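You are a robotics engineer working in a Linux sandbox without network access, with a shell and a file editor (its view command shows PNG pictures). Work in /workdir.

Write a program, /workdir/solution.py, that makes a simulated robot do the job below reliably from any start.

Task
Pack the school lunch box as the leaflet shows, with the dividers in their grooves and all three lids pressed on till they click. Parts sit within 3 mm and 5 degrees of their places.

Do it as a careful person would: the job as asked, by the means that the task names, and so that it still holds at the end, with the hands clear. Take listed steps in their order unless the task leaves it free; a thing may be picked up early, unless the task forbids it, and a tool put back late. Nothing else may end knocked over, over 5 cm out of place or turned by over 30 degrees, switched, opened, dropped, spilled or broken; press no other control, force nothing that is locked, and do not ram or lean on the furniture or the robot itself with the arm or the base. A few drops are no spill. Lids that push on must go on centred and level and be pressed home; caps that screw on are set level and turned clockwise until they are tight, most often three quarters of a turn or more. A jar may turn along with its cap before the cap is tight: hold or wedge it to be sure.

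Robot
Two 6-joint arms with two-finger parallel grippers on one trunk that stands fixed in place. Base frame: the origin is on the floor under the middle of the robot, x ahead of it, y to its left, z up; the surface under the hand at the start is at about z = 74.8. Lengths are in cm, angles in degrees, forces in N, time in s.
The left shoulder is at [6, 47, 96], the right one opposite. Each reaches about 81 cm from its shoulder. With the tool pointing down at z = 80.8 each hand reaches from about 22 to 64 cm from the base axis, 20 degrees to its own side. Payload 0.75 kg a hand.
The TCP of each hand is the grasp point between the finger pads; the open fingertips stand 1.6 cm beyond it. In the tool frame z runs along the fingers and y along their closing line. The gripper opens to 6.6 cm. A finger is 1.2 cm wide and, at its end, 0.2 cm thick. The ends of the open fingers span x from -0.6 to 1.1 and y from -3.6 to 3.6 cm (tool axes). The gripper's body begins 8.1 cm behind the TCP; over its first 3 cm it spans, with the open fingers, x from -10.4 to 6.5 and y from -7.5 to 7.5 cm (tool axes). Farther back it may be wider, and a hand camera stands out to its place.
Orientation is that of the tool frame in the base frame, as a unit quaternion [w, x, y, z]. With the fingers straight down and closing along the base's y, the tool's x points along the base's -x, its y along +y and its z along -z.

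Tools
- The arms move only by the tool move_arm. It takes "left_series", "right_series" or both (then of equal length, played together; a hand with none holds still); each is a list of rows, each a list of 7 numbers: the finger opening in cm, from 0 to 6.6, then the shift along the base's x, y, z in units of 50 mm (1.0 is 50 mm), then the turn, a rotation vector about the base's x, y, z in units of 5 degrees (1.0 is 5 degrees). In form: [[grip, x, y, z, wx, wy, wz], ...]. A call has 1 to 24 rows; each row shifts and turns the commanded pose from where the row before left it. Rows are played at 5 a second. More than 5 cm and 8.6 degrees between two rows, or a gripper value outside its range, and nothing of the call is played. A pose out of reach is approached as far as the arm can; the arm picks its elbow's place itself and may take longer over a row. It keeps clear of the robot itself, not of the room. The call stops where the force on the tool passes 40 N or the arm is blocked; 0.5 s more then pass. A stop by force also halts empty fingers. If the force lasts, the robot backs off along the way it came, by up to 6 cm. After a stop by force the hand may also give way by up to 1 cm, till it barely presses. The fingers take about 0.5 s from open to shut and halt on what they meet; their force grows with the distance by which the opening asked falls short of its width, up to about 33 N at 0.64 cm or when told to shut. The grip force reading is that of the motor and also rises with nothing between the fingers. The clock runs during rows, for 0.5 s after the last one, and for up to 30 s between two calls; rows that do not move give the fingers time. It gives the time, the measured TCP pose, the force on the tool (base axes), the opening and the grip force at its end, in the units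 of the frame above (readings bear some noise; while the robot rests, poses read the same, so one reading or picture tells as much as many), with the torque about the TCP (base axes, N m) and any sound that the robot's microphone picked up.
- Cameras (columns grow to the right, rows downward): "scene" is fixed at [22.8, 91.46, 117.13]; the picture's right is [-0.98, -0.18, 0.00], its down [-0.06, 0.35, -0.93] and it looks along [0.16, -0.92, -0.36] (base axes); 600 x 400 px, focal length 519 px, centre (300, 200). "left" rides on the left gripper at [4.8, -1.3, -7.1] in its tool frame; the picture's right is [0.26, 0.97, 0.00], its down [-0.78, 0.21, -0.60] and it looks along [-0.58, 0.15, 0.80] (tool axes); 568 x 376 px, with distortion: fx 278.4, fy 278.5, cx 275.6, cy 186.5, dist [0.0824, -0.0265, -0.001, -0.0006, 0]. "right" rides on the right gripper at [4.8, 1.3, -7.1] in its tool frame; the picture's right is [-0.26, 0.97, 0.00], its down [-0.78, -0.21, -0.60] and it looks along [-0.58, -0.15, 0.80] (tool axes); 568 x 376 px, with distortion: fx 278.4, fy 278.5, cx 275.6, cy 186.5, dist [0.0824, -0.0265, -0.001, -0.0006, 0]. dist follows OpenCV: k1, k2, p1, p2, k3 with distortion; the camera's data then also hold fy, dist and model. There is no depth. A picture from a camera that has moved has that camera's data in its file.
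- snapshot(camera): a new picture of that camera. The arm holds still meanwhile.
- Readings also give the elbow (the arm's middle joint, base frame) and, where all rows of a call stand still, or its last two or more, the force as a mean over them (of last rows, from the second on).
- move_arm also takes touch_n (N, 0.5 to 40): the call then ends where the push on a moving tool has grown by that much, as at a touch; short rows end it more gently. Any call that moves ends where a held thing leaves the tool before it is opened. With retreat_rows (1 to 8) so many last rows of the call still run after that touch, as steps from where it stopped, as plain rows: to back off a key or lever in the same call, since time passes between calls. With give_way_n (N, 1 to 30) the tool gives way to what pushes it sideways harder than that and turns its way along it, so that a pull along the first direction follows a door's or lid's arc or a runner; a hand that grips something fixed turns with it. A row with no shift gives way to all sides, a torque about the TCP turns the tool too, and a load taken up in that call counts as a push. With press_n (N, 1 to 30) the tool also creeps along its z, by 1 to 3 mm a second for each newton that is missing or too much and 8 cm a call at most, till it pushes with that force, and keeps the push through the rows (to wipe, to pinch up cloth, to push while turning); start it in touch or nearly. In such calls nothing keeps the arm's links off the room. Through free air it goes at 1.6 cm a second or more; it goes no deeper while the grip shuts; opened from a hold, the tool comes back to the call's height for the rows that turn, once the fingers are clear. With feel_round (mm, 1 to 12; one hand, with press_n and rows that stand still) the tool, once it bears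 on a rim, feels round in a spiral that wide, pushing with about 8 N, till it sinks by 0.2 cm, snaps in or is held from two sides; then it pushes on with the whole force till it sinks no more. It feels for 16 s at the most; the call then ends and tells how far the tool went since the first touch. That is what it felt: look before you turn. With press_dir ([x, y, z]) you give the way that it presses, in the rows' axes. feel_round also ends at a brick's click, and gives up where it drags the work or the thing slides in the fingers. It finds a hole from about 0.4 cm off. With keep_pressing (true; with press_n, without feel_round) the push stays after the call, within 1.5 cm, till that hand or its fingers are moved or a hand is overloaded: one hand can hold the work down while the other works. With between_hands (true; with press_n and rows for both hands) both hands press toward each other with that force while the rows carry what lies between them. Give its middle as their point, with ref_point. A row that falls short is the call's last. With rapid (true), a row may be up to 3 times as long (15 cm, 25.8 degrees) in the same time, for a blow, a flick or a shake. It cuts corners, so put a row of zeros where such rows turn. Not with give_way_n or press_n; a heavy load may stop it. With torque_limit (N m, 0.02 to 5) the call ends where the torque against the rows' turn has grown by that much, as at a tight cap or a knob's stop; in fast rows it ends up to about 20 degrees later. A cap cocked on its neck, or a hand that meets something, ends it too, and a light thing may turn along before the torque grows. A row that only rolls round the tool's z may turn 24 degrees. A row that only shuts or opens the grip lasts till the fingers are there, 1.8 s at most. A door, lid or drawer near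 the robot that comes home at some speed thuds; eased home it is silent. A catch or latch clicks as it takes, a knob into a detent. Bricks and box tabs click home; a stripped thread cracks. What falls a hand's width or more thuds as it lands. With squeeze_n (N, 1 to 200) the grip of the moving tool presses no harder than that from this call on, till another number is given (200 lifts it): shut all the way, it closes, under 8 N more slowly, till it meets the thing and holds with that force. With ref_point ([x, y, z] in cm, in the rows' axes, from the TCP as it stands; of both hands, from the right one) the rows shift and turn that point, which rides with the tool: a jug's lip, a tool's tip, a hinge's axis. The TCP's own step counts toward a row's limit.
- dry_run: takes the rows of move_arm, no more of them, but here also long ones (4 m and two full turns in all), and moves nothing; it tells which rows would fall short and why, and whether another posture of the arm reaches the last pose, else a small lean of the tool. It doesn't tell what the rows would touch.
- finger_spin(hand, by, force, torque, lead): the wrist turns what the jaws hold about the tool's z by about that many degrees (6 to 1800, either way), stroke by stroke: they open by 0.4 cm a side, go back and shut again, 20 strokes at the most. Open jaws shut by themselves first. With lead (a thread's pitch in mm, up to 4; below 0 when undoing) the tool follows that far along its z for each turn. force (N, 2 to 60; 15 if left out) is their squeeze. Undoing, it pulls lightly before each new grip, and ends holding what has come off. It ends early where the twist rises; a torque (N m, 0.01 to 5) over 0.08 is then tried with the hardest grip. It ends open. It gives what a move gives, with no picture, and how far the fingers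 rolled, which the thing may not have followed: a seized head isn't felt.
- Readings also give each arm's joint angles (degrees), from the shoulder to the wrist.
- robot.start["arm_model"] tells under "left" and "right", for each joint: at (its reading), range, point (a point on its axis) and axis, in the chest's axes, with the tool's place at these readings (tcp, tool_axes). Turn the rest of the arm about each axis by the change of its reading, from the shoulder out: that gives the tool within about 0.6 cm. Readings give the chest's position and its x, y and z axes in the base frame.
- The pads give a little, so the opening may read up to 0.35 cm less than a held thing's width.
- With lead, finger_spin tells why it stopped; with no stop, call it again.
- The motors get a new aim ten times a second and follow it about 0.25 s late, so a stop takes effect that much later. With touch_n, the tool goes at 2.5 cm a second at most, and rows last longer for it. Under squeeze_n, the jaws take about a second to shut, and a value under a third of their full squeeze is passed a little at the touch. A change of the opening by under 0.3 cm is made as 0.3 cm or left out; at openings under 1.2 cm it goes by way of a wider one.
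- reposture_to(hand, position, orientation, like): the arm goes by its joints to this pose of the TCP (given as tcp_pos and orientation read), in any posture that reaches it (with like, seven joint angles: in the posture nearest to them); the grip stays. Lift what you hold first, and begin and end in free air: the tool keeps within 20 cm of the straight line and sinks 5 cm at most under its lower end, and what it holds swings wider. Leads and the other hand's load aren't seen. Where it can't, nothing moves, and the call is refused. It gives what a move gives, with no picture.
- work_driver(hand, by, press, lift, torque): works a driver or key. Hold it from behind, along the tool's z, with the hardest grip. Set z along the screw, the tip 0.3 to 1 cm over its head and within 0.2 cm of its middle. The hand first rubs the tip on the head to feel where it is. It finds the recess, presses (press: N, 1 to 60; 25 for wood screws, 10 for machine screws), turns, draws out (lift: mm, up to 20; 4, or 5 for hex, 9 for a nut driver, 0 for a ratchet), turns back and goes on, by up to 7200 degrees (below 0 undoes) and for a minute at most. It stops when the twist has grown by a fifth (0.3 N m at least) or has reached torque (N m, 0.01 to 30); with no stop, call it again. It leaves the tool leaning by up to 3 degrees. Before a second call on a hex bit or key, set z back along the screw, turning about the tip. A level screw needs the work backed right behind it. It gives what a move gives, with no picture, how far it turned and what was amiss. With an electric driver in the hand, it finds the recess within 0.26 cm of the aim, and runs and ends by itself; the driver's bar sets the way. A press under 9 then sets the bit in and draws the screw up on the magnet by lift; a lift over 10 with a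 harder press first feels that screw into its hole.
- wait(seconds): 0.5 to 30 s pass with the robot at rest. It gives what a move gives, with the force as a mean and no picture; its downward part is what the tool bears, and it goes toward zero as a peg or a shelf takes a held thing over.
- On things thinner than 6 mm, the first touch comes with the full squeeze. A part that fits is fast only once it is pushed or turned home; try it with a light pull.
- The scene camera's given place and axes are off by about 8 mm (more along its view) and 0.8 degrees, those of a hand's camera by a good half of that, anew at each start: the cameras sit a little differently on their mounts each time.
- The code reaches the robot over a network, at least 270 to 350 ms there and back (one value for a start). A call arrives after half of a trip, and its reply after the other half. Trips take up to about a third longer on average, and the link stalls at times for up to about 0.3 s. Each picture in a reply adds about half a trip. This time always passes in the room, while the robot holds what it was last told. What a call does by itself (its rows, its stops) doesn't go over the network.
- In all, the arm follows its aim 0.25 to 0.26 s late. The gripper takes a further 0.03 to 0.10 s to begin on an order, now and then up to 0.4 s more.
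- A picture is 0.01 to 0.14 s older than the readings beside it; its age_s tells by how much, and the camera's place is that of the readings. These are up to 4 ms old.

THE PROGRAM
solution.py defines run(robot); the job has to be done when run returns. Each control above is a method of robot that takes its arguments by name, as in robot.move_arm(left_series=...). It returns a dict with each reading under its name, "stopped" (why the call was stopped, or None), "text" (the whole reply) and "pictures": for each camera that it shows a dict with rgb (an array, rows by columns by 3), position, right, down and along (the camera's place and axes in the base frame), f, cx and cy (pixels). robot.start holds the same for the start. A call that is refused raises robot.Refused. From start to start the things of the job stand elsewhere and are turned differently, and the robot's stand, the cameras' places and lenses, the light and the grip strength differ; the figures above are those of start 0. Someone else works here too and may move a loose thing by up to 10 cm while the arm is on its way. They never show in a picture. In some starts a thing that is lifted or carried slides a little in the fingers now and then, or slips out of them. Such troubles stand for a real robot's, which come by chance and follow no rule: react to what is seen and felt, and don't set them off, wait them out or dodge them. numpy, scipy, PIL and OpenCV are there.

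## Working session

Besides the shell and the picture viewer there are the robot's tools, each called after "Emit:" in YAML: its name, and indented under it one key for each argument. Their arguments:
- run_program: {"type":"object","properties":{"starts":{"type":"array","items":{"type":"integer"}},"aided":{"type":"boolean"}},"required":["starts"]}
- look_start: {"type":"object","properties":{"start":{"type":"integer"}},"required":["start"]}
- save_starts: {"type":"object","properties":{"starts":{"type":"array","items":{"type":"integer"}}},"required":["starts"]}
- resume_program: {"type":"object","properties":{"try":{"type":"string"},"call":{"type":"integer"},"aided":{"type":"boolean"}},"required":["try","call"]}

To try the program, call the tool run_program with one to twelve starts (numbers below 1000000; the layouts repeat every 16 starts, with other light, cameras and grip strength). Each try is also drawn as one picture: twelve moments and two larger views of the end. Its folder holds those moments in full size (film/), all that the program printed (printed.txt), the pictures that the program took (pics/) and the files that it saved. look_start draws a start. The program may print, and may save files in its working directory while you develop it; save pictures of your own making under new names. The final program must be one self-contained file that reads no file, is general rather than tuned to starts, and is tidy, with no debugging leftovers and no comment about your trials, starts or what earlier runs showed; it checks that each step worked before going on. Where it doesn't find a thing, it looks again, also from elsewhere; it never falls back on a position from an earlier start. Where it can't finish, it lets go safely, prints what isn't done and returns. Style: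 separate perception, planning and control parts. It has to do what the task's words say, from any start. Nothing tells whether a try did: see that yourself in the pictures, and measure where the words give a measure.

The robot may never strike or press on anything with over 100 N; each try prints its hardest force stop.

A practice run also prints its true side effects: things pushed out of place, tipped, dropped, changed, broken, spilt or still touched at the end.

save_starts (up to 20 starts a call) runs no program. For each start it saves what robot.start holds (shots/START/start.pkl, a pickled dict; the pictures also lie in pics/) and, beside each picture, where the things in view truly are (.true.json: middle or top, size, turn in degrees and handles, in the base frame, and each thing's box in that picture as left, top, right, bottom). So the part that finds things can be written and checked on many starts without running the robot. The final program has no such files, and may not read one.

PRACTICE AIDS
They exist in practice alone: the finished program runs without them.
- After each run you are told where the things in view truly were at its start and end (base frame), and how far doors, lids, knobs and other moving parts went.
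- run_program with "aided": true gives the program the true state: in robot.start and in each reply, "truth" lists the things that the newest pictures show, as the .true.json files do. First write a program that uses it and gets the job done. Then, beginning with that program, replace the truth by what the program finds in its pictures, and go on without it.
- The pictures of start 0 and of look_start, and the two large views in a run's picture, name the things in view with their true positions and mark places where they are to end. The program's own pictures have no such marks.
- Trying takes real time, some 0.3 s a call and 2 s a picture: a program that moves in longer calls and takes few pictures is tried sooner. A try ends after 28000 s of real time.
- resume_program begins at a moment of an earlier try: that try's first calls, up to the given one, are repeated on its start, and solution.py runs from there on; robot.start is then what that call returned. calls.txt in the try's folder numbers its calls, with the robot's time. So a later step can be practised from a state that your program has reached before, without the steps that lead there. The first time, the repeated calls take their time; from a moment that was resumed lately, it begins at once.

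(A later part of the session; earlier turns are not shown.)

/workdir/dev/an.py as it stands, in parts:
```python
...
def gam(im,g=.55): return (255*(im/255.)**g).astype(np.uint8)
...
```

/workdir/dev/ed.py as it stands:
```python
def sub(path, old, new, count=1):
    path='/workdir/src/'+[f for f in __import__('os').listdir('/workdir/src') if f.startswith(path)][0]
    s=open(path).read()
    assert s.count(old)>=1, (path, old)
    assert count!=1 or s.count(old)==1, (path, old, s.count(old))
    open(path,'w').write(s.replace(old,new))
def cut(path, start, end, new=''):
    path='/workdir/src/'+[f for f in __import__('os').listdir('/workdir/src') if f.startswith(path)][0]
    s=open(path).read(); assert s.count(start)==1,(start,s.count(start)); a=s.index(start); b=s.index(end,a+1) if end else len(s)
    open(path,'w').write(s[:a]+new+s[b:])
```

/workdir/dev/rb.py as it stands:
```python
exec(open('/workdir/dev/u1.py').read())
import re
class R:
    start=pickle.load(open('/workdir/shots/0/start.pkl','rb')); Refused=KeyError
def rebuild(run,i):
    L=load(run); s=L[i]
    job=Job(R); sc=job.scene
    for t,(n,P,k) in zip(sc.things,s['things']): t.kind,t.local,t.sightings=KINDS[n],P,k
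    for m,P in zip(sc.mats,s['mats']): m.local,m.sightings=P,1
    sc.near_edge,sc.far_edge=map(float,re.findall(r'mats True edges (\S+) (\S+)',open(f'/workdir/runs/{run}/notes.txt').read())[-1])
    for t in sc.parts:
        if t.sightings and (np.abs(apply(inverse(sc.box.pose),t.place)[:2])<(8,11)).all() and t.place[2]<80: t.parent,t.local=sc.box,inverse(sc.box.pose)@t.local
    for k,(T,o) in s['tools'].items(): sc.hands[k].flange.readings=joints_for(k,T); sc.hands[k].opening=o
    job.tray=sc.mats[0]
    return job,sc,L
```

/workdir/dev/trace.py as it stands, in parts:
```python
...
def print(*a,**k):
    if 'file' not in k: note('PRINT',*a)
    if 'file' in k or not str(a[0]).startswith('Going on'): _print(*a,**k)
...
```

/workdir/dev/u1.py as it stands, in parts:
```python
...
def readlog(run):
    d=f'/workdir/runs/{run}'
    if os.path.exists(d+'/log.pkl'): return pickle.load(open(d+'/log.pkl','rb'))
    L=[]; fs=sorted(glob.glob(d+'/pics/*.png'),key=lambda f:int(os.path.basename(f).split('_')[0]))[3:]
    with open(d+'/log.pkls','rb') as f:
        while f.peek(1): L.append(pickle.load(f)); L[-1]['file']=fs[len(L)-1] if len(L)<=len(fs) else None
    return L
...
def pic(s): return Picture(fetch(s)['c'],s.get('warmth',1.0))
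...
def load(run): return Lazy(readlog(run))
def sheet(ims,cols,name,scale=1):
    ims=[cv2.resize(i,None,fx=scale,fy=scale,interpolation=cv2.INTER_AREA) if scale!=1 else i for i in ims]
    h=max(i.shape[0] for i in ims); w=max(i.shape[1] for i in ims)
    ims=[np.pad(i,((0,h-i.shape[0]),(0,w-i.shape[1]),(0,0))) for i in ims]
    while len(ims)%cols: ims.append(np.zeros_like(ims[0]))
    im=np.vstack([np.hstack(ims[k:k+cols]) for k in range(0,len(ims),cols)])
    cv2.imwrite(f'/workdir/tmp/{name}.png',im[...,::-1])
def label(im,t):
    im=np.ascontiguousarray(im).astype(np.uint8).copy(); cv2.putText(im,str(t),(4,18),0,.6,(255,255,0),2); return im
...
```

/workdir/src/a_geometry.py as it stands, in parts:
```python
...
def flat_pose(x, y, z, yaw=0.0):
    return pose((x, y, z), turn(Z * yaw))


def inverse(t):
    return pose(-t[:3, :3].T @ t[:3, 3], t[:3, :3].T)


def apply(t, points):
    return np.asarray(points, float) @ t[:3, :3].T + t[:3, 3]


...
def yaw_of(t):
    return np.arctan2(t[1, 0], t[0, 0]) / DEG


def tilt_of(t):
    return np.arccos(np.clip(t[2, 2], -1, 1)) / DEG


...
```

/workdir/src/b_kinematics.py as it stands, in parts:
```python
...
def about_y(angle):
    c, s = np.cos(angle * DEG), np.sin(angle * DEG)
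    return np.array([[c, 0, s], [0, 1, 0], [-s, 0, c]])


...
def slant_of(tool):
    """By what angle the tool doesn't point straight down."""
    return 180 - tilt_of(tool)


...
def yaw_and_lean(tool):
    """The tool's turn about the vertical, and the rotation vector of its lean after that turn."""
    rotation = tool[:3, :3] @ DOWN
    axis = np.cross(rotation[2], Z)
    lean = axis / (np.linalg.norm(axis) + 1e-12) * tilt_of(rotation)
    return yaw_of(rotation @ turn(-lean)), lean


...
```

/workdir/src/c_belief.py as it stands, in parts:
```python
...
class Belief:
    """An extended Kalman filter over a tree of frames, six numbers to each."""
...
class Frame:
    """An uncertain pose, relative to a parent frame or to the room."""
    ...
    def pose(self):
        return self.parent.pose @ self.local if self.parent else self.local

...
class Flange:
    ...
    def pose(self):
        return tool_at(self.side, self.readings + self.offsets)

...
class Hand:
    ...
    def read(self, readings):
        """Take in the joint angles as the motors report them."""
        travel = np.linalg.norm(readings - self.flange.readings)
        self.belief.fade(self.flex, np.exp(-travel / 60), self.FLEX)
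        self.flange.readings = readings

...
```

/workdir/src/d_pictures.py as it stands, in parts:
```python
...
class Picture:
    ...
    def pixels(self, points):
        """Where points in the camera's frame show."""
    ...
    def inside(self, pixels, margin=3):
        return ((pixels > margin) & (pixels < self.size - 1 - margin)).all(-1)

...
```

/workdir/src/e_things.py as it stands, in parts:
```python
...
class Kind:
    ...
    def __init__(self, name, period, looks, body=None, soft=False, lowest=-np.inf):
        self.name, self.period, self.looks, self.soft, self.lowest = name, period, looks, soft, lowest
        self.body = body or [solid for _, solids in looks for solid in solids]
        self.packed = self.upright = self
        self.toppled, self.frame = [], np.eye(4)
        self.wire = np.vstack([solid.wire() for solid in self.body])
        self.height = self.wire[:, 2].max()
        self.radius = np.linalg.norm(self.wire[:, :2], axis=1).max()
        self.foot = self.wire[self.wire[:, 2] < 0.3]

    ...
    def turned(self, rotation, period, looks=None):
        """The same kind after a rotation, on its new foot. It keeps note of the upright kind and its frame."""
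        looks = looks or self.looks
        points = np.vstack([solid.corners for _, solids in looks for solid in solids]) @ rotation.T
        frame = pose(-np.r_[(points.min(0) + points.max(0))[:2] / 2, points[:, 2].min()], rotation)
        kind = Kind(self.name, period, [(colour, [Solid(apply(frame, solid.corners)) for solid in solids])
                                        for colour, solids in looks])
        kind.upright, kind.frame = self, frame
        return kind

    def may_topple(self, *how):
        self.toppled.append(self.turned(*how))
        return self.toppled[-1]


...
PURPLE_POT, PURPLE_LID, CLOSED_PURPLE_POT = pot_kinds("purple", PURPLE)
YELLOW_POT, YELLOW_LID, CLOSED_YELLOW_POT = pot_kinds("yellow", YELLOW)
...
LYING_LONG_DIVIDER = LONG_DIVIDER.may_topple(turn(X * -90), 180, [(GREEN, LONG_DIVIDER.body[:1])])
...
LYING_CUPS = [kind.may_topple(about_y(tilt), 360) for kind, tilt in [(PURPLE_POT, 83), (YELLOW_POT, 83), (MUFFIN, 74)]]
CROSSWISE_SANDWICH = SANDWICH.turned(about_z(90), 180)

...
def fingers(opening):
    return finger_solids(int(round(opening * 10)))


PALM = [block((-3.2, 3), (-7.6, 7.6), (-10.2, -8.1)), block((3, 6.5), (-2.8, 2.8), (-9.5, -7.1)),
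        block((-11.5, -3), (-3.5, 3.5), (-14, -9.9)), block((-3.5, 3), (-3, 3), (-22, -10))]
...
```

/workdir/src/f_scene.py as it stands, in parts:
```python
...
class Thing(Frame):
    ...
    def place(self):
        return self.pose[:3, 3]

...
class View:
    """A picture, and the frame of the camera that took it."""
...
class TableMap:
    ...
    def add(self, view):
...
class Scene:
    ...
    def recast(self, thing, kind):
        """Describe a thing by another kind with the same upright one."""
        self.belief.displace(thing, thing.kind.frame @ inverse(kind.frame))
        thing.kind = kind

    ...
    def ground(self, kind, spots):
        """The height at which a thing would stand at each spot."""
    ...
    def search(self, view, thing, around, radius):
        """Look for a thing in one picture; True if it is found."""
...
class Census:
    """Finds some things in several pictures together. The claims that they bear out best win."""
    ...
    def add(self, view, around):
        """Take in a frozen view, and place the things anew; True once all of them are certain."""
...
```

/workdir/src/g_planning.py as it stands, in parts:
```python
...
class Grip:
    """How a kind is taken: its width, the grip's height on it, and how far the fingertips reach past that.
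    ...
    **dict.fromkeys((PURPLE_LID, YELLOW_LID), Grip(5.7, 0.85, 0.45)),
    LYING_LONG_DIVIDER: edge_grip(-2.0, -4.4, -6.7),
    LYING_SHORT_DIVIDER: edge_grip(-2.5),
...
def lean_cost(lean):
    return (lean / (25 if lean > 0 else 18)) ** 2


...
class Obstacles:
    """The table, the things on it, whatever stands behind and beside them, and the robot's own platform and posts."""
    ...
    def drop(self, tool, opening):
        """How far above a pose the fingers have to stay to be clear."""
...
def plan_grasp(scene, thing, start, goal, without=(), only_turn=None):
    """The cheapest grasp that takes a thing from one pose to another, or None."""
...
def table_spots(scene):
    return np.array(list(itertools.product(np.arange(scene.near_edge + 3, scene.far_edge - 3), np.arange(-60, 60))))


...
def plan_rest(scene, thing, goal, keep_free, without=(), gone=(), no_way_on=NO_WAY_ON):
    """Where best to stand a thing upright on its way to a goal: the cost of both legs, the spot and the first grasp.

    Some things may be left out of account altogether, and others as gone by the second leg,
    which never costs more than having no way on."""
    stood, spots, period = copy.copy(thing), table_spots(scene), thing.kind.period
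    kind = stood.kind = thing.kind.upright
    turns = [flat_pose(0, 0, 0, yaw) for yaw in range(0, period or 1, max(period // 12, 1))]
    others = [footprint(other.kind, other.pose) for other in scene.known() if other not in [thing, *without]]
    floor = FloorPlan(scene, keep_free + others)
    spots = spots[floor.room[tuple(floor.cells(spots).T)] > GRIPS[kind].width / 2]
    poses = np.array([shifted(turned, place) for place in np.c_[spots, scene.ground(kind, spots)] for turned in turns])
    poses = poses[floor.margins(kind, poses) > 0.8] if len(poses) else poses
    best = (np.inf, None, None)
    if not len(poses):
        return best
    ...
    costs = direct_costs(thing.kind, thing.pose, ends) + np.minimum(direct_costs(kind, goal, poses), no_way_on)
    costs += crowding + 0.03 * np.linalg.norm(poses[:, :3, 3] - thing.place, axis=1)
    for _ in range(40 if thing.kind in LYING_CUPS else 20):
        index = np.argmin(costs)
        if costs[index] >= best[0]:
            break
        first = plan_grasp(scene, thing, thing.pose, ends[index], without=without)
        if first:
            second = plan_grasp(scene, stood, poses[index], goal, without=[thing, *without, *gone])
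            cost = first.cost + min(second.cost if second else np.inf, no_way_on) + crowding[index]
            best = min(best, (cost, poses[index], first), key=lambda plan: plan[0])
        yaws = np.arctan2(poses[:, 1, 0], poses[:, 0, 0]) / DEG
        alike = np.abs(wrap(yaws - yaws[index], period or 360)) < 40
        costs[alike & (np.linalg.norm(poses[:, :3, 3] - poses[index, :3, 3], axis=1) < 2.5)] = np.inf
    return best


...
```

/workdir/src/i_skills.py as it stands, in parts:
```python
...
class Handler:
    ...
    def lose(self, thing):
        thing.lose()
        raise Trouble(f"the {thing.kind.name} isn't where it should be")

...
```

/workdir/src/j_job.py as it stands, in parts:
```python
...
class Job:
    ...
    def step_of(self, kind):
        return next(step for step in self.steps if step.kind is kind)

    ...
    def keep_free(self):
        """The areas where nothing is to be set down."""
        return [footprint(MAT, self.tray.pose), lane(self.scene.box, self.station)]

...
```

```bash
cd /workdir; cat > tmp/v.py <<'E'
exec(open('/workdir/dev/u1.py').read())
L=load('029_start181')
ims=[]
for i in [152,153,154,155,156,157,158,159,160,161,166,173]:
    s=L[i]; t=s['truth']['purple snack pot'][0]; print(i,s['side'],t)
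    p=pic(s); b=s['truth']['teal lunch box'][0]; off=np.r_[s['things'][0][1][:2,3]-b['centre'][:2],0]
    x=p.pixels(apply(inverse(s['cam']),np.array(t['centre'])+off)[None])[0]
    M=np.array([[2.5,0,150-2.5*x[0]],[0,2.5,150-2.5*x[1]]])
    ims.append(label(gam(cv2.warpAffine(s['c']['rgb'],M,(300,300),flags=cv2.INTER_CUBIC),.7),i))
sheet(ims,4,'a')
E
python tmp/v.py; grep -h "truth\b" /dev/null; python - <<'E'
import pickle,glob,os
exec(open('/workdir/dev/u1.py').read())
# statistics: tilts seen of each thing over all aided runs
import collections
C=collections.defaultdict(set)
for d in sorted(glob.glob('/workdir/runs/0[12]*_start*')):
    if not os.path.exists(d+'/log.pkls'): continue
    try: L=readlog(os.path.basename(d))
    except Exception as e: continue
    for s in L[::2]:
        for n,ts in s['truth'].items():
            for t in ts:
                if t.get('tilt',0)>140: C[n].add(os.path.basename(d))
for k,v in C.items(): print(k,sorted(v))
print(len([d for d in glob.glob('/workdir/runs/0[12]*_start*') if os.path.exists(d+'/log.pkls')]))
E
```

```text
152 right {'name': 'purple snack pot', 'centre': [47.4, -17.3, 80.1], 'size': [5.5, 5.5, 5.0], 'yaw': -88.0, 'tilt': 0, 'foot_top_z': [77.6, 82.6]}
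153 right {'name': 'purple snack pot', 'centre': [43.3, -10.5, 77.3], 'size': [5.5, 5.5, 5.0], 'yaw': 120.0, 'tilt': 180, 'foot_top_z': [74.8, 79.8]}
154 right {'name': 'purple snack pot', 'centre': [43.3, -10.5, 77.3], 'size': [5.5, 5.5, 5.0], 'yaw': 120.0, 'tilt': 180, 'foot_top_z': [74.8, 79.8]}
155 right {'name': 'purple snack pot', 'centre': [43.3, -10.5, 77.3], 'size': [5.5, 5.5, 5.0], 'yaw': 120.0, 'tilt': 180, 'foot_top_z': [74.8, 79.8]}
156 right {'name': 'purple snack pot', 'centre': [43.3, -10.5, 77.3], 'size': [5.5, 5.5, 5.0], 'yaw': 120.0, 'tilt': 180, 'foot_top_z': [74.8, 79.8]}
157 left {'name': 'purple snack pot', 'centre': [43.3, -10.5, 77.3], 'size': [5.5, 5.5, 5.0], 'yaw': 120.0, 'tilt': 180, 'foot_top_z': [74.8, 79.8]}
158 left {'name': 'purple snack pot', 'centre': [43.3, -10.5, 77.3], 'size': [5.5, 5.5, 5.0], 'yaw': 120.0, 'tilt': 180, 'foot_top_z': [74.8, 79.8]}
159 right {'name': 'purple snack pot', 'centre': [43.3, -10.5, 77.3], 'size': [5.5, 5.5, 5.0], 'yaw': 120.0, 'tilt': 180, 'foot_top_z': [74.8, 79.8]}
160 right {'name': 'purple snack pot', 'centre': [43.3, -10.5, 77.3], 'size': [5.5, 5.5, 5.0], 'yaw': 120.0, 'tilt': 180, 'foot_top_z': [74.8, 79.8]}
161 right {'name': 'purple snack pot', 'centre': [43.3, -10.5, 77.3], 'size': [5.5, 5.5, 5.0], 'yaw': 120.0, 'tilt': 180, 'foot_top_z': [74.8, 79.8]}
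166 right {'name': 'purple snack pot', 'centre': [43.3, -10.5, 77.3], 'size': [5.5, 5.5, 5.0], 'yaw': 120.0, 'tilt': 180, 'foot_top_z': [74.8, 79.8]}
173 right {'name': 'purple snack pot', 'centre': [43.3, -10.5, 77.3], 'size': [5.5, 5.5, 5.0], 'yaw': 120.0, 'tilt': 180, 'foot_top_z': [74.8, 79.8]}
long divider ['024_start152']
purple snack pot ['025_start153', '029_start181']
78
```

View /workdir/tmp/a.png

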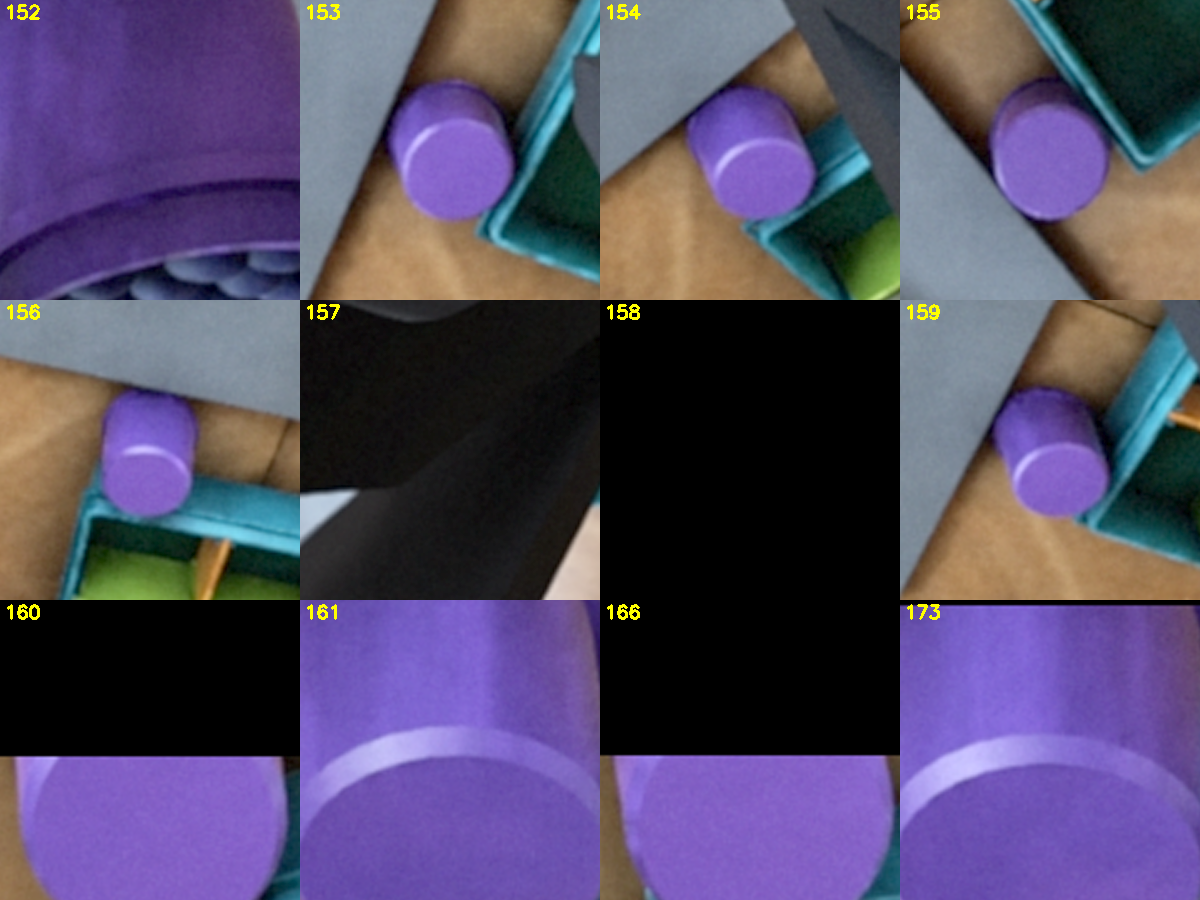

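```bash
cd /workdir; python - <<'E'
exec(open('/workdir/dev/u1.py').read())
L=readlog('025_start153'); last=None
for i,s in enumerate(L):
    t=s['truth'].get('purple snack pot',[None])[0]
    if t and (t['centre'],t['tilt'])!=last: last=(t['centre'],t['tilt']); print(i,last)
E
for r in 023 024 025 027 029; do grep -H "slipped" runs/${r}_*/notes.txt | grep PRINT | cut -c1-130; done; sed -n 305,408p src/g_planning.py; cat dev/drop.py
```

```text
0 ([29.4, -38.5, 77.9], 19)
152 ([29.4, -38.7, 79.6], 20)
153 ([-57.4, -33.3, 2.5], 180)
runs/023_start145/notes.txt:  46   207 PRINT Going on after a mishap: the long divider slipped out of the fingers.
runs/023_start145/notes.txt:  62   260 PRINT Going on after a mishap: the long divider slipped out of the fingers.
runs/023_start147/notes.txt:  71   284 PRINT Going on after a mishap: the long divider slipped out of the fingers.
runs/023_start147/notes.txt:  85   330 PRINT Going on after a mishap: the long divider slipped out of the fingers.
runs/023_start147/notes.txt: 165   617 PRINT Going on after a mishap: the short divider slipped out of the fingers.
runs/023_start147/notes.txt: 292  1410 PRINT Going on after a mishap: the short divider slipped out of the fingers.
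runs/023_start150/notes.txt:  67   266 PRINT Going on after a mishap: the long divider slipped out of the fingers.
runs/023_start150/notes.txt:  83   317 PRINT Going on after a mishap: the long divider slipped out of the fingers.
runs/023_start152/notes.txt:  89   424 PRINT Going on after a mishap: the long divider slipped out of the fingers.
runs/023_start152/notes.txt: 146   614 PRINT Going on after a mishap: the long divider slipped out of the fingers.
runs/023_start154/notes.txt:  74   291 PRINT Going on after a mishap: the long divider slipped out of the fingers.
runs/023_start154/notes.txt:  88   337 PRINT Going on after a mishap: the long divider slipped out of the fingers.
runs/023_start155/notes.txt:  63   249 PRINT Going on after a mishap: the long divider slipped out of the fingers.
runs/023_start155/notes.txt: 106   397 PRINT Going on after a mishap: the long divider slipped out of the fingers.
runs/023_start155/notes.txt: 161   590 PRINT Going on after a mishap: the short divider slipped out of the fingers.
runs/023_start155/notes.txt: 199   728 PRINT Going on after a mishap: the short divider slipped out of the fingers.
runs/024_start145/notes.txt:  48   217 PRINT Going on after a mishap: the long divider slipped out of the fingers.
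runs/024_start145/notes.txt:  60   262 PRINT Going on after a mishap: the long divider slipped out of the fingers.
runs/024_start147/notes.txt:  66   257 PRINT Going on after a mishap: the long divider slipped out of the fingers.
runs/024_start147/notes.txt:  82   311 PRINT Going on after a mishap: the long divider slipped out of the fingers.
runs/024_start147/notes.txt: 225   785 PRINT Going on after a mishap: the short divider slipped out of the fingers.
runs/024_start147/notes.txt: 260   907 PRINT Going on after a mishap: the short divider slipped out of the fingers.
runs/024_start150/notes.txt:  70   275 PRINT Going on after a mishap: the long divider slipped out of the fingers.
runs/024_start150/notes.txt:  85   323 PRINT Going on after a mishap: the long divider slipped out of the fingers.
runs/024_start150/notes.txt: 265   937 PRINT Going on after a mishap: the short divider slipped out of the fingers.
runs/024_start150/notes.txt: 307  1095 PRINT Going on after a mishap: the short divider slipped out of the fingers.
runs/024_start152/notes.txt:  68   290 PRINT Going on after a mishap: the long divider slipped out of the fingers.
runs/024_start152/notes.txt:  81   337 PRINT Going on after a mishap: the long divider slipped out of the fingers.
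runs/024_start152/notes.txt: 163   611 PRINT Going on after a mishap: the short divider slipped out of the fingers.
runs/024_start152/notes.txt: 207   761 PRINT Going on after a mishap: the short divider slipped out of the fingers.
runs/024_start154/notes.txt:  69   277 PRINT Going on after a mishap: the long divider slipped out of the fingers.
runs/024_start154/notes.txt:  84   325 PRINT Going on after a mishap: the long divider slipped out of the fingers.
runs/024_start154/notes.txt: 178   630 PRINT Going on after a mishap: the short divider slipped out of the fingers.
runs/024_start156/notes.txt:  64   271 PRINT Going on after a mishap: the long divider slipped out of the fingers.
runs/024_start156/notes.txt: 106   413 PRINT Going on after a mishap: the long divider slipped out of the fingers.
runs/024_start156/notes.txt: 141   539 PRINT Going on after a mishap: the short divider slipped out of the fingers.
runs/024_start156/notes.txt: 189   788 PRINT Going on after a mishap: the short divider slipped out of the fingers.
runs/025_start144/notes.txt:  60   257 PRINT Going on after a mishap: the long divider slipped out of the fingers.
runs/025_start144/notes.txt: 298  1068 PRINT Going on after a mishap: the yellow pot slipped out of the fingers.
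runs/025_start144/notes.txt: 457  1583 PRINT Going on after a mishap: the muffin slipped out of the fingers.
runs/025_start145/notes.txt:  46   207 PRINT Going on after a mishap: the long divider slipped out of the fingers.
runs/025_start145/notes.txt: 318  1153 PRINT Going on after a mishap: the yellow pot slipped out of the fingers.
runs/025_start146/notes.txt: 120   438 PRINT Going on after a mishap: the short divider slipped out of the fingers.
runs/025_start146/notes.txt: 409  1372 PRINT Going on after a mishap: the yellow pot slipped out of the fingers.
runs/025_start146/notes.txt: 575  1902 PRINT Going on after a mishap: the muffin slipped out of the fingers.
runs/025_start148/notes.txt:  67   264 PRINT Going on after a mishap: the long divider slipped out of the fingers.
runs/025_start148/notes.txt: 312  1086 PRINT Going on after a mishap: the purple pot slipped out of the fingers.
runs/025_start148/notes.txt: 571  1910 PRINT Going on after a mishap: the muffin slipped out of the fingers.
runs/025_start150/notes.txt:  74   281 PRINT Going on after a mishap: the long divider slipped out of the fingers.
runs/025_start150/notes.txt: 275   985 PRINT Going on after a mishap: the purple pot slipped out of the fingers.
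runs/025_start150/notes.txt: 491  1688 PRINT Going on after a mishap: the muffin slipped out of the fingers.
runs/025_start153/notes.txt:  55   238 PRINT Going on after a mishap: the long divider slipped out of the fingers.
runs/025_start153/notes.txt: 280  1034 PRINT Going on after a mishap: the purple pot slipped out of the fingers.
runs/025_start154/notes.txt: 118   445 PRINT Going on after a mishap: the short divider slipped out of the fingers.
runs/025_start154/notes.txt: 313  1114 PRINT Going on after a mishap: the purple pot slipped out of the fingers.
runs/025_start157/notes.txt:  63   248 PRINT Going on after a mishap: the long divider slipped out of the fingers.
runs/025_start157/notes.txt: 336  1187 PRINT Going on after a mishap: the yellow pot slipped out of the fingers.
runs/025_start157/notes.txt: 535  1837 PRINT Going on after a mishap: the muffin slipped out of the fingers.
runs/027_start175/notes.txt:  35   186 PRINT Going on after a mishap: the satsuma slipped out of the fingers.
runs/027_start177/notes.txt: 152   601 PRINT Going on after a mishap: the freezer block slipped out of the fingers.
runs/027_start177/notes.txt: 179   689 PRINT Going on after a mishap: the freezer block slipped out of the fingers.
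runs/029_start181/notes.txt: 274   995 PRINT Going on after a mishap: the purple pot slipped out of the fingers.
            firsts, lasts = start @ turns @ tools[index], goal @ turns @ tools[index]
            first, first_turn = cheapest([posture_cost(side, tool) for tool in firsts], lambda k: room_cost(
                obstacles.clearance(firsts[k], grip.opening) + 0.4 * (grip.height < 1.5)
            ) + retry_cost(thing, firsts[k]), best.cost - costs[index])
            if first_turn is None:
                continue
            postures = [max(posture_cost(side, stop @ turned @ tools[index], rise) for stop, rise in stops)
                        for turned in turns]
            last, last_turn = cheapest(postures, lambda k: fall_cost(
                obstacles.drop(lasts[k], grip.release)), best.cost - costs[index] - first)
            if costs[index] + first + last < best.cost:
                best = Grasp(costs[index] + first + last, side, tools[index], grip.opening,
                             turns[first_turn], turns[last_turn])
    return best if best.side else None


def plan_shift(scene, thing, goal):
    """The cheapest grasp, as high on a thing as the walls round it demand, that shifts it a little; or None."""
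    grip, (tools, costs, turns) = GRIPS[thing.kind], holds(thing.kind)
    obstacles = Obstacles(scene, [thing])
    grasps = [Grasp(cost + posture_cost(side, thing.pose @ turned @ tool) + tightness, side, tool,
                    min(grip.width + play, OPEN), turned, turned)
              for side in scene.free_sides() for tool, cost in zip(tools, costs) for turned in turns
              for play, tightness in ((0.9, 0), (0.55, 2), (0.25, 6))]

    def height(grasp):
        return max(obstacles.drop(grasp.tool_on(thing), grasp.opening),
                   obstacles.drop(goal @ grasp.last_turn @ grasp.hold, min(grip.release, grasp.opening)))

    _, index = cheapest([grasp.cost for grasp in grasps], lambda k: np.interp(
        height(grasps[k]), [0, grip.spare + 0.01], [0, 3], right=np.inf), np.inf)
    if index is None:
        return None
    grasps[index].hold = shifted(grasps[index].hold, Z * height(grasps[index]))
    return grasps[index]


def plan_drag(scene, goal):
    """The cheapest pinch on a wall by which to drag the box along its cleared lane to a goal, or None."""
    tools, costs, turns = holds(BOX)
    box, opening = scene.box, GRIPS[BOX].opening
    cleared = [box] + in_the_way(scene, lane(box, goal))
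    before, after = Obstacles(scene, cleared), Obstacles(scene, cleared + scene.packed())
    grasps = [Grasp(cost + posture_cost(side, box.pose @ turned @ tool) + posture_cost(side, goal @ turned @ tool),
                    side, tool, opening, turned, turned)
              for side in scene.free_sides() for tool, cost in zip(tools, costs) for turned in turns]
    _, index = cheapest([grasp.cost for grasp in grasps], lambda k: room_cost(min(
        before.clearance(grasps[k].tool_on(box), opening),
        after.clearance(goal @ grasps[k].first_turn @ grasps[k].hold, opening))), np.inf)
    return None if index is None else grasps[index]


def plan_touch(scene, point, without):
    """The side and pose in which shut fingers best press down on a point, or None."""
    obstacles, options = Obstacles(scene, without), []
    for side, yaw, lean in itertools.product(scene.free_sides(), range(0, 360, 15), range(0, 46, 5)):
        rotation = leaning(yaw, lean)
        options.append((side, pose(point - rotation @ (FINGERTIP + 0.5 * X * min(lean / 5, 1)), rotation), lean))
    _, index = cheapest([posture_cost(side, tool) + lean_cost(lean) for side, tool, lean in options],
                        lambda k: room_cost(obstacles.clearance(options[k][1], 0) + 0.5), np.inf)
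    return None if index is None else options[index][:2]


class FloorPlan:
    """A map of how far each spot is from the edges of the table and of the mats, and from other things."""
    CELL, CORNER, SHAPE = 0.25, np.array([0.0, -90.0]), (400, 720)

    def __init__(self, scene, footprints=(), with_edges=True):
        free = np.zeros(self.SHAPE, np.uint8)
        mats = [apply(mat.pose, MAT.foot) for mat in scene.mats]
        sideways = np.vstack(mats)[:, 1]
        low, high = self.cells([(scene.near_edge, sideways.min()), (scene.far_edge, sideways.max())])
        free[low[0]:high[0], low[1]:high[1]] = 1
        cv2.polylines(free, [self.hull(points) for points in mats], True, 0)
        free |= not with_edges
        for points in footprints:
            cv2.fillConvexPoly(free, self.hull(points), 0)
        self.room = cv2.distanceTransform(free, cv2.DIST_L2, 5) * self.CELL

    def cells(self, points):
        cells = np.round((np.asarray(points)[..., :2] - self.CORNER) / self.CELL).astype(np.int32)
        return np.clip(cells, 0, np.array(self.SHAPE, np.int32) - 1)

    def hull(self, points):
        return cv2.convexHull(np.ascontiguousarray(self.cells(points)[:, ::-1]))

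    def margins(self, kind, poses):
        """The least room round a kind at each of some poses."""
        rim = kind.wire[np.unique(np.round(kind.wire[:, :2] / 0.7), axis=0, return_index=True)[1]]
        cells = self.cells(np.einsum("pij,nj->pni", poses[:, :2, :3], rim) + poses[:, None, :2, 3])
        return self.room[cells[..., 0], cells[..., 1]].min(1)


def footprint(kind, *poses, margin=0.0):
    """Points whose hull covers a thing on its way over some poses."""
    points = np.vstack([apply(at, kind.wire) for at in poses])
    points = cv2.convexHull(points[:, :2].astype(np.float32))[:, 0]
    return (points[:, None] + ring(margin, 0, 8)[:, :2]).reshape(-1, 2)


def overlap(first, second):
    hulls = [cv2.convexHull(points.astype(np.float32)) for points in (first, second)]
    return cv2.intersectConvexConvex(*hulls)[0] > 0



# ---------------------------------------------------------------- development: let things fall on purpose
_rng=np.random.default_rng(); _dropped=set(); _take=Handler.take
DROPS=dict(kinds=(str(_rng.choice(['long divider','short divider'])),str(_rng.choice(['purple pot','yellow pot'])),'muffin'),until=99)
def take(s,thing,grasp,lift=2.0):
    ok=_take(s,thing,grasp,lift)
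    if ok and lift>1 and thing.kind.name in DROPS['kinds'] and thing.kind is thing.kind.upright and thing.kind.name not in _dropped and TR.packing==thing.kind.name:
        arm=s.arms[grasp.side]; off=_rng.uniform(-.7,.7); note('DROP',thing.kind.name,round(off,2)); _dropped.add(thing.kind.name)
        if thing.kind in DIVIDERS: s.mover.go(arm,shifted(arm.pose,Z*3.5+arm.pose[:3,1]*off),1.5)
        else:
            up=shifted(arm.pose,Z*2.0)
            ts=[t for t in (up@pose(rotation=about_y(a)) for a in (55,-55,45,-45)) if within_range(joints_for(arm.side,t),5) and stretch(arm.side,t)<59 and Obstacles(s.scene).clearance(t,OPEN)>.3]
            s.mover.go(arm,ts[0] if ts else up,1.5)
        arm.set_grip(min(arm.release+.6,OPEN),4); s.mover.miss_load(arm)
    return ok
Handler.take=take
_pack=Job.pack
def pack(s,step):
    TR.packing=step.kind.name
    _pack(s,step)
    if s.steps.index(step)+1>=DROPS['until']: raise Hopeless('enough')
Job.pack=pack; TR.packing=None
traced(Job,'turn_up'); traced(Handler,'hand_over'); traced(Handler,'meet',lambda r,s,g,t,f,goal:note('MEET',t.hand.opening,g.hand.held.groove_seen),False)
```

```bash
cd /workdir; grep -n "upright\|\.frame\b\|LYING_CUPS\|toppled" src/*.py | grep -v "^src/e_things" | cut -c1-170; grep -n "def slant_of" -A6 src/*.py; grep -n "def leaning" -A6 src/*.py; sed -n 132,162p src/e_things.py
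```

```text
src/f_scene.py:10:    From then on it may have toppled, and its former pose is kept."""
src/f_scene.py:20:        if self.kind is self.kind.upright:
src/f_scene.py:25:        return [self.kind.upright] + self.kind.upright.toppled * (self.former is not None)
src/f_scene.py:28:        """Where a lying divider's upright frame lies in its own, if it tipped over sideways.
src/f_scene.py:35:        return pose((Z * self.kind.height - up * self.kind.upright.height) / 2, np.c_[along, np.cross(up, along), up])
src/f_scene.py:252:        """Describe a thing by another kind with the same upright one."""
src/f_scene.py:253:        self.belief.displace(thing, thing.kind.frame @ inverse(kind.frame))
src/f_scene.py:482:        """The mean mark without the worst fifth; few marks count for less, and so does having toppled."""
src/f_scene.py:484:        return sum(marks) / (len(marks) + 0.3) - 0.03 * (self.kind is not self.kind.upright)
src/g_planning.py:25:        """The same grip on a round thing that has toppled, so that its upright frame has some pose."""
src/g_planning.py:51:GRIPS.update({kind: GRIPS[kind.upright].lying(kind.frame) for kind in LYING_CUPS})
src/g_planning.py:182:        if kind in LYING_CUPS:
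src/g_planning.py:183:            costs[-1] += lean_cost(slant_of(inverse(kind.frame) @ poses[-1]))
src/g_planning.py:413:            and thing.kind.upright not in DIVIDERS + (BOX_LID,) and overlap(footprint(thing.kind, thing.pose), area)]
src/g_planning.py:476:    """Where best to stand a thing upright on its way to a goal: the cost of both legs, the spot and the first grasp.
src/g_planning.py:481:    kind = stood.kind = thing.kind.upright
src/g_planning.py:492:    ends = poses @ inverse(thing.kind.frame)
src/g_planning.py:495:    for _ in range(40 if thing.kind in LYING_CUPS else 20):
src/g_planning.py:586:    to_upright = inverse(thing.pose @ thing.way_up())
src/g_planning.py:589:        scene, thing.kind.upright, grasps[k].side, to_upright @ grasps[k].tool_on(thing), goal)[0], np.inf)
src/g_planning.py:637:    """Where a hand is out of the other's way; what it holds stays upright."""
src/i_skills.py:344:        frame, kind = thing.way_up(), thing.kind.upright
src/j_job.py:120:        return [thing for thing in self.scene.parts if thing.kind.upright is kind and thing not in taken]
src/j_job.py:141:        elif thing.kind is not thing.kind.upright:
src/j_job.py:217:        """Give a step the thing of its kind that is easiest to bring. One that has toppled may lean on the other."""
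src/j_job.py:232:        """Stand a thing upright on a spot."""
src/j_job.py:234:        self.origin = Goal(None, thing.pose @ grasp.first_turn) if thing.kind is thing.kind.upright else goal
src/j_job.py:236:            self.scene.recast(thing, thing.kind.upright)
src/j_job.py:254:        plans = [(plan_rest(self.scene, thing, self.station @ self.step_of(thing.kind.upright).local,
src/j_job.py:300:        """Get a divider that lies on its side into a hand upright, by way of the other hand; or make room for that."""
src/j_job.py:342:                 if part.kind.upright not in DIVIDERS + (BOX, BOX_LID) and not part.parent]
src/j_job.py:351:        elif thing.kind.upright is SANDWICH and not plan_grasp(scene, thing, thing.pose, thing.pose, loose):
src/b_kinematics.py:34:def slant_of(tool):
src/b_kinematics.py-35-    """By what angle the tool doesn't point straight down."""
src/b_kinematics.py-36-    return 180 - tilt_of(tool)
src/b_kinematics.py-37-
src/b_kinematics.py-38-
src/b_kinematics.py-39-def chain(side, joints):
src/b_kinematics.py-40-    """The tool's pose, and each joint's point and axis."""
src/b_kinematics.py:29:def leaning(yaw, lean):
src/b_kinematics.py-30-    """The tool pointing down, leaning forward about its level closing line."""
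src/b_kinematics.py-31-    return about_z(yaw) @ about_y(-lean) @ DOWN
src/b_kinematics.py-32-
src/b_kinematics.py-33-
src/b_kinematics.py-34-def slant_of(tool):
src/b_kinematics.py-35-    """By what angle the tool doesn't point straight down."""

FINGERTIP = np.array([0.45, 0.0, 1.6])


@functools.lru_cache(maxsize=None)
def finger_solids(millimetres):
    blade = [(0.96, 0, 1.6), (-0.07, 0, 1.6), (0.96, 0.07, 1.6), (-0.07, 0.07, 1.6),
             (-2.39, 0.59, -5.5), (2.45, 0.5, -5.5), (2.1, 2.35, -3.9), (-1.9, 2.35, -3.9)]
    root = list(itertools.product((-2, 3.05), (0.1, 2.9), (-5.15, -7.5))) + [(2.1, 2.9, -4.3), (2.1, 0.1, -4.3)]
    return [Solid((np.array(part) + Y * millimetres / 20) * [1, sign, 1]) for part in (blade, root) for sign in (1, -1)]


def fingers(opening):
    return finger_solids(int(round(opening * 10)))


PALM = [block((-3.2, 3), (-7.6, 7.6), (-10.2, -8.1)), block((3, 6.5), (-2.8, 2.8), (-9.5, -7.1)),
        block((-11.5, -3), (-3.5, 3.5), (-14, -9.9)), block((-3.5, 3), (-3, 3), (-22, -10))]


def finger_edges(opening):
    """Points on those edges of the fingers that the hand's own camera sees sharply, and their directions."""
    corners = np.array([(0.96, 0, 1.6), (-0.07, 0, 1.6), (-1.57, 0.38, -3), (0.96, 0.07, 1.6), (1.91, 1.96, -3)])
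    points, tangents = [], []
    for sign in (1, -1):
        placed = (corners + Y * opening / 2) * [1, sign, 1]
        for a, b, shares in [(0, 1, np.linspace(0.25, 0.75, 8)), (1, 2, np.linspace(0.05, 0.8, 24)),
                             (4, 3, np.linspace(0.45, 0.95, 20))]:
            points += [placed[a] + share * (placed[b] - placed[a]) for share in shares]
            tangents += [sign * (placed[a] - placed[b])] * len(shares)
    return np.array(points), np.array(tangents)
```

```bash
cd /workdir; rm -rf backup/src_l; cp -r src backup/src_l; cat src/*.py > backup/final_l.py; cat > dev/e_up.py <<'E'
import sys; sys.path.insert(0,'/workdir/dev')
from ed import *
sub('e_','''        self.packed = self.upright = self
''','''        self.packed = self.upright = self.righted = self
''')
sub('e_','''        kind.upright, kind.frame = self, frame
        return kind

    def may_topple(self, *how):
        self.toppled.append(self.turned(*how))
        return self.toppled[-1]
''','''        kind.upright, kind.righted, kind.frame = self, self, frame
        return kind

    def may_topple(self, *how):
        """Note a way to lie. From each, the thing is righted into the one noted before it."""
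        kind = self.turned(*how)
        kind.righted = [self, *self.toppled][-1]
        self.toppled.append(kind)
        return kind

    @property
    def righted_frame(self):
        """The pose of the righted kind's frame in this one's."""
        return self.frame @ inverse(self.righted.frame)
''')
sub('e_','''CROSSWISE_SANDWICH =''','''UPTURNED_POTS = [kind.may_topple(about_y(180), 0) for kind in (PURPLE_POT, YELLOW_POT)]
CROSSWISE_SANDWICH =''')
sub('g_','''    LYING_LONG_DIVIDER: edge_grip''','''    **dict.fromkeys(UPTURNED_POTS, Grip(4.8, 2.6, 0.6, spots=[(0, 0, 0), (0, 0, 180)], squeeze=10)),
    LYING_LONG_DIVIDER: edge_grip''')
sub('g_','''        if kind in LYING_CUPS:
            costs[-1] += lean_cost(slant_of(inverse(kind.frame) @ poses[-1]))''','''        if kind in LYING_CUPS + UPTURNED_POTS:
            costs[-1] += lean_cost(slant_of(inverse(kind.righted_frame) @ poses[-1]))''')
sub('g_','''                        for turned in turns]
            last, last_turn''','''                        for turned in (turns if tilt_of(goal) < 45 else turns[:1])]
            last, last_turn''')
sub('g_','''Where best to stand a thing upright on its way to a goal: the cost of both legs, the spot and the first grasp.''',
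 '''Where best to right a thing or rest it on its way to a goal: the cost of both legs, the spot and the first grasp.''')
sub('g_','''kind = stood.kind = thing.kind.upright''','''kind = stood.kind = thing.kind.righted''')
sub('g_','''    stood, spots, period = copy.copy(thing), table_spots(scene), thing.kind.period
    kind = stood.kind = thing.kind.righted
''','''    stood, spots = copy.copy(thing), table_spots(scene)
    kind = stood.kind = thing.kind.righted
    period = thing.kind.period or kind.period
''')
sub('g_','''    ends = poses @ inverse(thing.kind.frame)''','''    ends = poses @ inverse(thing.kind.righted_frame)''')
sub('g_','''40 if thing.kind in LYING_CUPS else 20''','''40 if period == 360 else 20''')
sub('g_','''            second = plan_grasp(scene, stood, poses[index], goal, without=[thing, *without, *gone])''',
'''            onward = goal if kind is kind.upright else poses[index] @ inverse(kind.frame)
            second = plan_grasp(scene, stood, poses[index], onward, without=[thing, *without, *gone])''')
sub('j_','''        """Stand a thing upright on a spot."""''','''        """Set a thing down on a spot, and right it if it has toppled."""''')
sub('j_','''            self.scene.recast(thing, thing.kind.upright)''','''            self.scene.recast(thing, thing.kind.righted)''')
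E
python dev/e_up.py; awk 'length>120{print FILENAME": "FNR}' src/*.py; sed -i 's/^KINDS={k.name.*$//' dev/z2.py; timeout 500 python dev/z2.py 029_start181 153 8 "purple pot" 2>&1 | sed 's/np.float64//g' | cut -c1-260
```

```text
former [ 47.55 -17.    82.96] truth [{'name': 'purple snack pot', 'centre': [43.3, -10.5, 77.3], 'size': [5.5, 5.5, 5.0], 'yaw': 120.0, 'tilt': 180, 'foot_top_z': [74.8, 79.8]}]
153 False 1.0s [(True, (0.2), (0.72), 1, [43.3, -10.3, 77.3], 1, 0), (False, (0.2), (0.61), 1, [43.1, -10.6, 77.3], 0, 0), (False, (4.0), (0.59), 1, [43.0, -10.4, 77.7], 0, 11)]
154 False 1.2s [(True, (0.2), (0.82), 2, [43.3, -10.3, 77.3], 1, 0), (True, (4.0), (0.71), 2, [43.3, -10.5, 77.7], 0, 8), (False, (0.2), (0.66), 2, [43.2, -10.6, 77.3], 0, 0)]
155 True 1.2s [(True, (0.2), (0.86), 3, [43.3, -10.3, 77.3], 1, 0), (True, (0.2), (0.84), 3, [43.4, -10.4, 77.3], 1, 0), (True, (4.0), (0.71), 3, [43.3, -10.6, 77.6], 1, 9)]
```

```bash
cd /workdir; cat > dev/z3.py <<'E'
exec(open('/workdir/dev/rb.py').read())
part=int(sys.argv[1])
for d in sorted(glob.glob('/workdir/runs/02[79]_start*'))[part::2]:
    run=os.path.basename(d); notes=open(d+'/notes.txt').read(); N=int(re.search(r'found (\d+)',notes)[1]); out=[]
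    for name in ('purple pot','yellow pot'):
        job,sc,L=rebuild(run,N)
        t=[t for t in sc.parts if t.kind.name==name][0]; t.lose(); at=t.place.copy(); c=Census(sc,[t]); n=0
        for i in range(11,N):
            s=L[i]; p=pic(s); a=apply(inverse(s['cam']),at)
            if a[2]<5 or not p.inside(p.pixels(a[None]))[0]: continue
            cam=Frame(Belief(),None,s['cam'],np.array([.15,.15,.15,.3,.3,.3])); v=View(sc,p,cam)
            v.grippers=[(inverse(T)@s['cam'],fingers(o)+PALM*(k!=s['side'])) for k,(T,o) in s['tools'].items()]
            n+=1
            if c.add(v,at): break
        best=lambda K:max([k.merit for k in c.claims if k.kind is K],default=0)
        U=t.kind.upright; out.append(f"{name[0]} n{n} up {best(U):.2f} ly {best(U.toppled[0]):.2f} inv {best(U.toppled[1]):.2f}"+(' WRONG' if t.kind is not U else ''))
    print(run,*out,sep=' | ',flush=True)
E
(timeout 550 python dev/z3.py 0 > tmp/o1.txt 2>&1 &) ; timeout 550 python dev/z3.py 1 > tmp/o2.txt 2>&1; sleep 5; cat tmp/o1.txt tmp/o2.txt
```

```text
027_start161 | p n5 up 0.86 ly 0.51 inv 0.66 | y n5 up 0.84 ly 0.45 inv 0.51
027_start171 | p n4 up 0.81 ly 0.56 inv 0.62 | y n3 up 0.85 ly 0.55 inv 0.60
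027_start173 | p n6 up 0.85 ly 0.56 inv 0.64 | y n5 up 0.89 ly 0.47 inv 0.55
027_start175 | p n4 up 0.83 ly 0.67 inv 0.64 | y n3 up 0.89 ly 0.55 inv 0.62
029_start161 | p n6 up 0.88 ly 0.56 inv 0.69 | y n4 up 0.83 ly 0.46 inv 0.00
029_start178 | p n4 up 0.86 ly 0.61 inv 0.62 | y n4 up 0.87 ly 0.49 inv 0.56
029_start180 | p n4 up 0.88 ly 0.60 inv 0.58 | y n4 up 0.90 ly 0.50 inv 0.56
029_start182 | p n3 up 0.81 ly 0.45 inv 0.62 | y n4 up 0.90 ly 0.54 inv 0.58
029_start184 | p n6 up 0.85 ly 0.59 inv 0.63 | y n3 up 0.89 ly 0.44 inv 0.58
027_start170 | p n3 up 0.75 ly 0.47 inv 0.58 | y n4 up 0.89 ly 0.53 inv 0.00
027_start172 | p n4 up 0.85 ly 0.56 inv 0.60 | y n4 up 0.83 ly 0.49 inv 0.56
027_start174 | p n5 up 0.86 ly 0.53 inv 0.62 | y n4 up 0.90 ly 0.51 inv 0.55
027_start177 | p n3 up 0.84 ly 0.48 inv 0.63 | y n5 up 0.73 ly 0.57 inv 0.00
029_start177 | p n3 up 0.84 ly 0.50 inv 0.56 | y n5 up 0.82 ly 0.51 inv 0.50
029_start179 | p n6 up 0.89 ly 0.67 inv 0.62 | y n5 up 0.90 ly 0.46 inv 0.54
029_start181 | p n4 up 0.87 ly 0.55 inv 0.65 | y n4 up 0.89 ly 0.54 inv 0.59
029_start183 | p n4 up 0.86 ly 0.49 inv 0.61 | y n4 up 0.90 ly 0.53 inv 0.58
029_start185 | p n5 up 0.72 ly 0.47 inv 0.50 | y n5 up 0.89 ly 0.46 inv 0.55
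```

```bash
cd /workdir; cat > dev/z4.py <<'E'
exec(open('/workdir/dev/rb.py').read())
import time
job,sc,L=rebuild('029_start181',152); job.station=sc.box.pose
t=[t for t in sc.parts if t.kind is PURPLE_POT][0]; goal=sc.box.pose@job.step_of(PURPLE_POT).local
for spot in [(43.3,-10.3),(47.6,-17.2),(34,-20),(32,-10),(50,-8)]:
    t.kind=UPTURNED_POTS[0]; t.parent=None; t.local=flat_pose(*spot,sc.ground(t.kind,np.array([spot]))[0]); t0=time.time()
    for leg in range(2):
        cost,at,g=plan_rest(sc,t,goal,job.keep_free())
        if g is None: print(spot,leg,'none'); break
        end=at@g.last_turn@inverse(t.kind.righted_frame)@g.hold
        print(spot,leg,f'cost {cost:.1f} first {g.cost:.1f}',g.side,'lean',yaw_and_lean(g.hold)[1],'to',at[:3,3],round(yaw_of(at)),'last',round(yaw_of(g.last_turn)),'slant',round(slant_of(end)),'drop',round(Obstacles(sc,[t]).drop(end,5.3),2),f'{time.time()-t0:.1f}s')
        t.kind,t.local=t.kind.righted,at
E
timeout 300 python dev/z4.py; python dev/unused.py
```

```text
(43.3, -10.3) 0 none
(47.6, -17.2) 0 cost 21.7 first 8.9 right lean [  0. -45.   0.] to [ 47.5 -17.   76. ] 0 last 0 slant 52 drop 0.25 2.5s
(47.6, -17.2) 1 cost 16.7 first 12.6 right lean [ 0. 10. -0.] to [ 52.5 -19.   76. ] -30 last 0 slant 73 drop 0.0 6.5s
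(34, -20) 0 cost 16.0 first 9.6 right lean [  0. -45.   0.] to [ 34.5 -20.   76. ] 180 last 0 slant 52 drop 0.25 2.8s
(34, -20) 1 cost 10.6 first 6.4 right lean [  0. -35.   0.] to [ 46.5 -18.   76. ] 0 last 0 slant 48 drop 0.0 5.3s
(32, -10) 0 cost 56.0 first 21.0 left lean [  0. -40.   0.] to [53.5 11.  74.8] -30 last 0 slant 57 drop 2.83 8.4s
(32, -10) 1 none
(50, -8) 0 none
def run
undefined set()
```

```bash
cd /workdir; sed -i 's/Grip(4.8, 2.6, 0.6, spots/Grip(4.7, 3.7, 0.6, spots/' src/g_planning.py; timeout 300 python dev/z4.py
```

```text
(43.3, -10.3) 0 cost 53.8 first 18.8 left lean [  0. -45.   0.] to [53.5 13.  74.8] -30 last 0 slant 52 drop 1.58 5.1s
(43.3, -10.3) 1 none
(47.6, -17.2) 0 cost 21.5 first 8.7 right lean [  0. -45.   0.] to [ 47.5 -17.   76. ] 0 last 0 slant 52 drop 0.2 2.7s
(47.6, -17.2) 1 cost 16.7 first 12.6 right lean [ 0. 10. -0.] to [ 52.5 -19.   76. ] -30 last 0 slant 73 drop 0.0 6.6s
(34, -20) 0 none
(32, -10) 0 cost 53.0 first 18.0 left lean [  0. -45.   0.] to [53.5 10.  74.8] -30 last 0 slant 52 drop 1.58 8.1s
(32, -10) 1 none
(50, -8) 0 cost 52.3 first 17.3 left lean [  0. -45.   0.] to [53.5 13.  74.8] -30 last 0 slant 52 drop 1.58 3.8s
(50, -8) 1 none
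```

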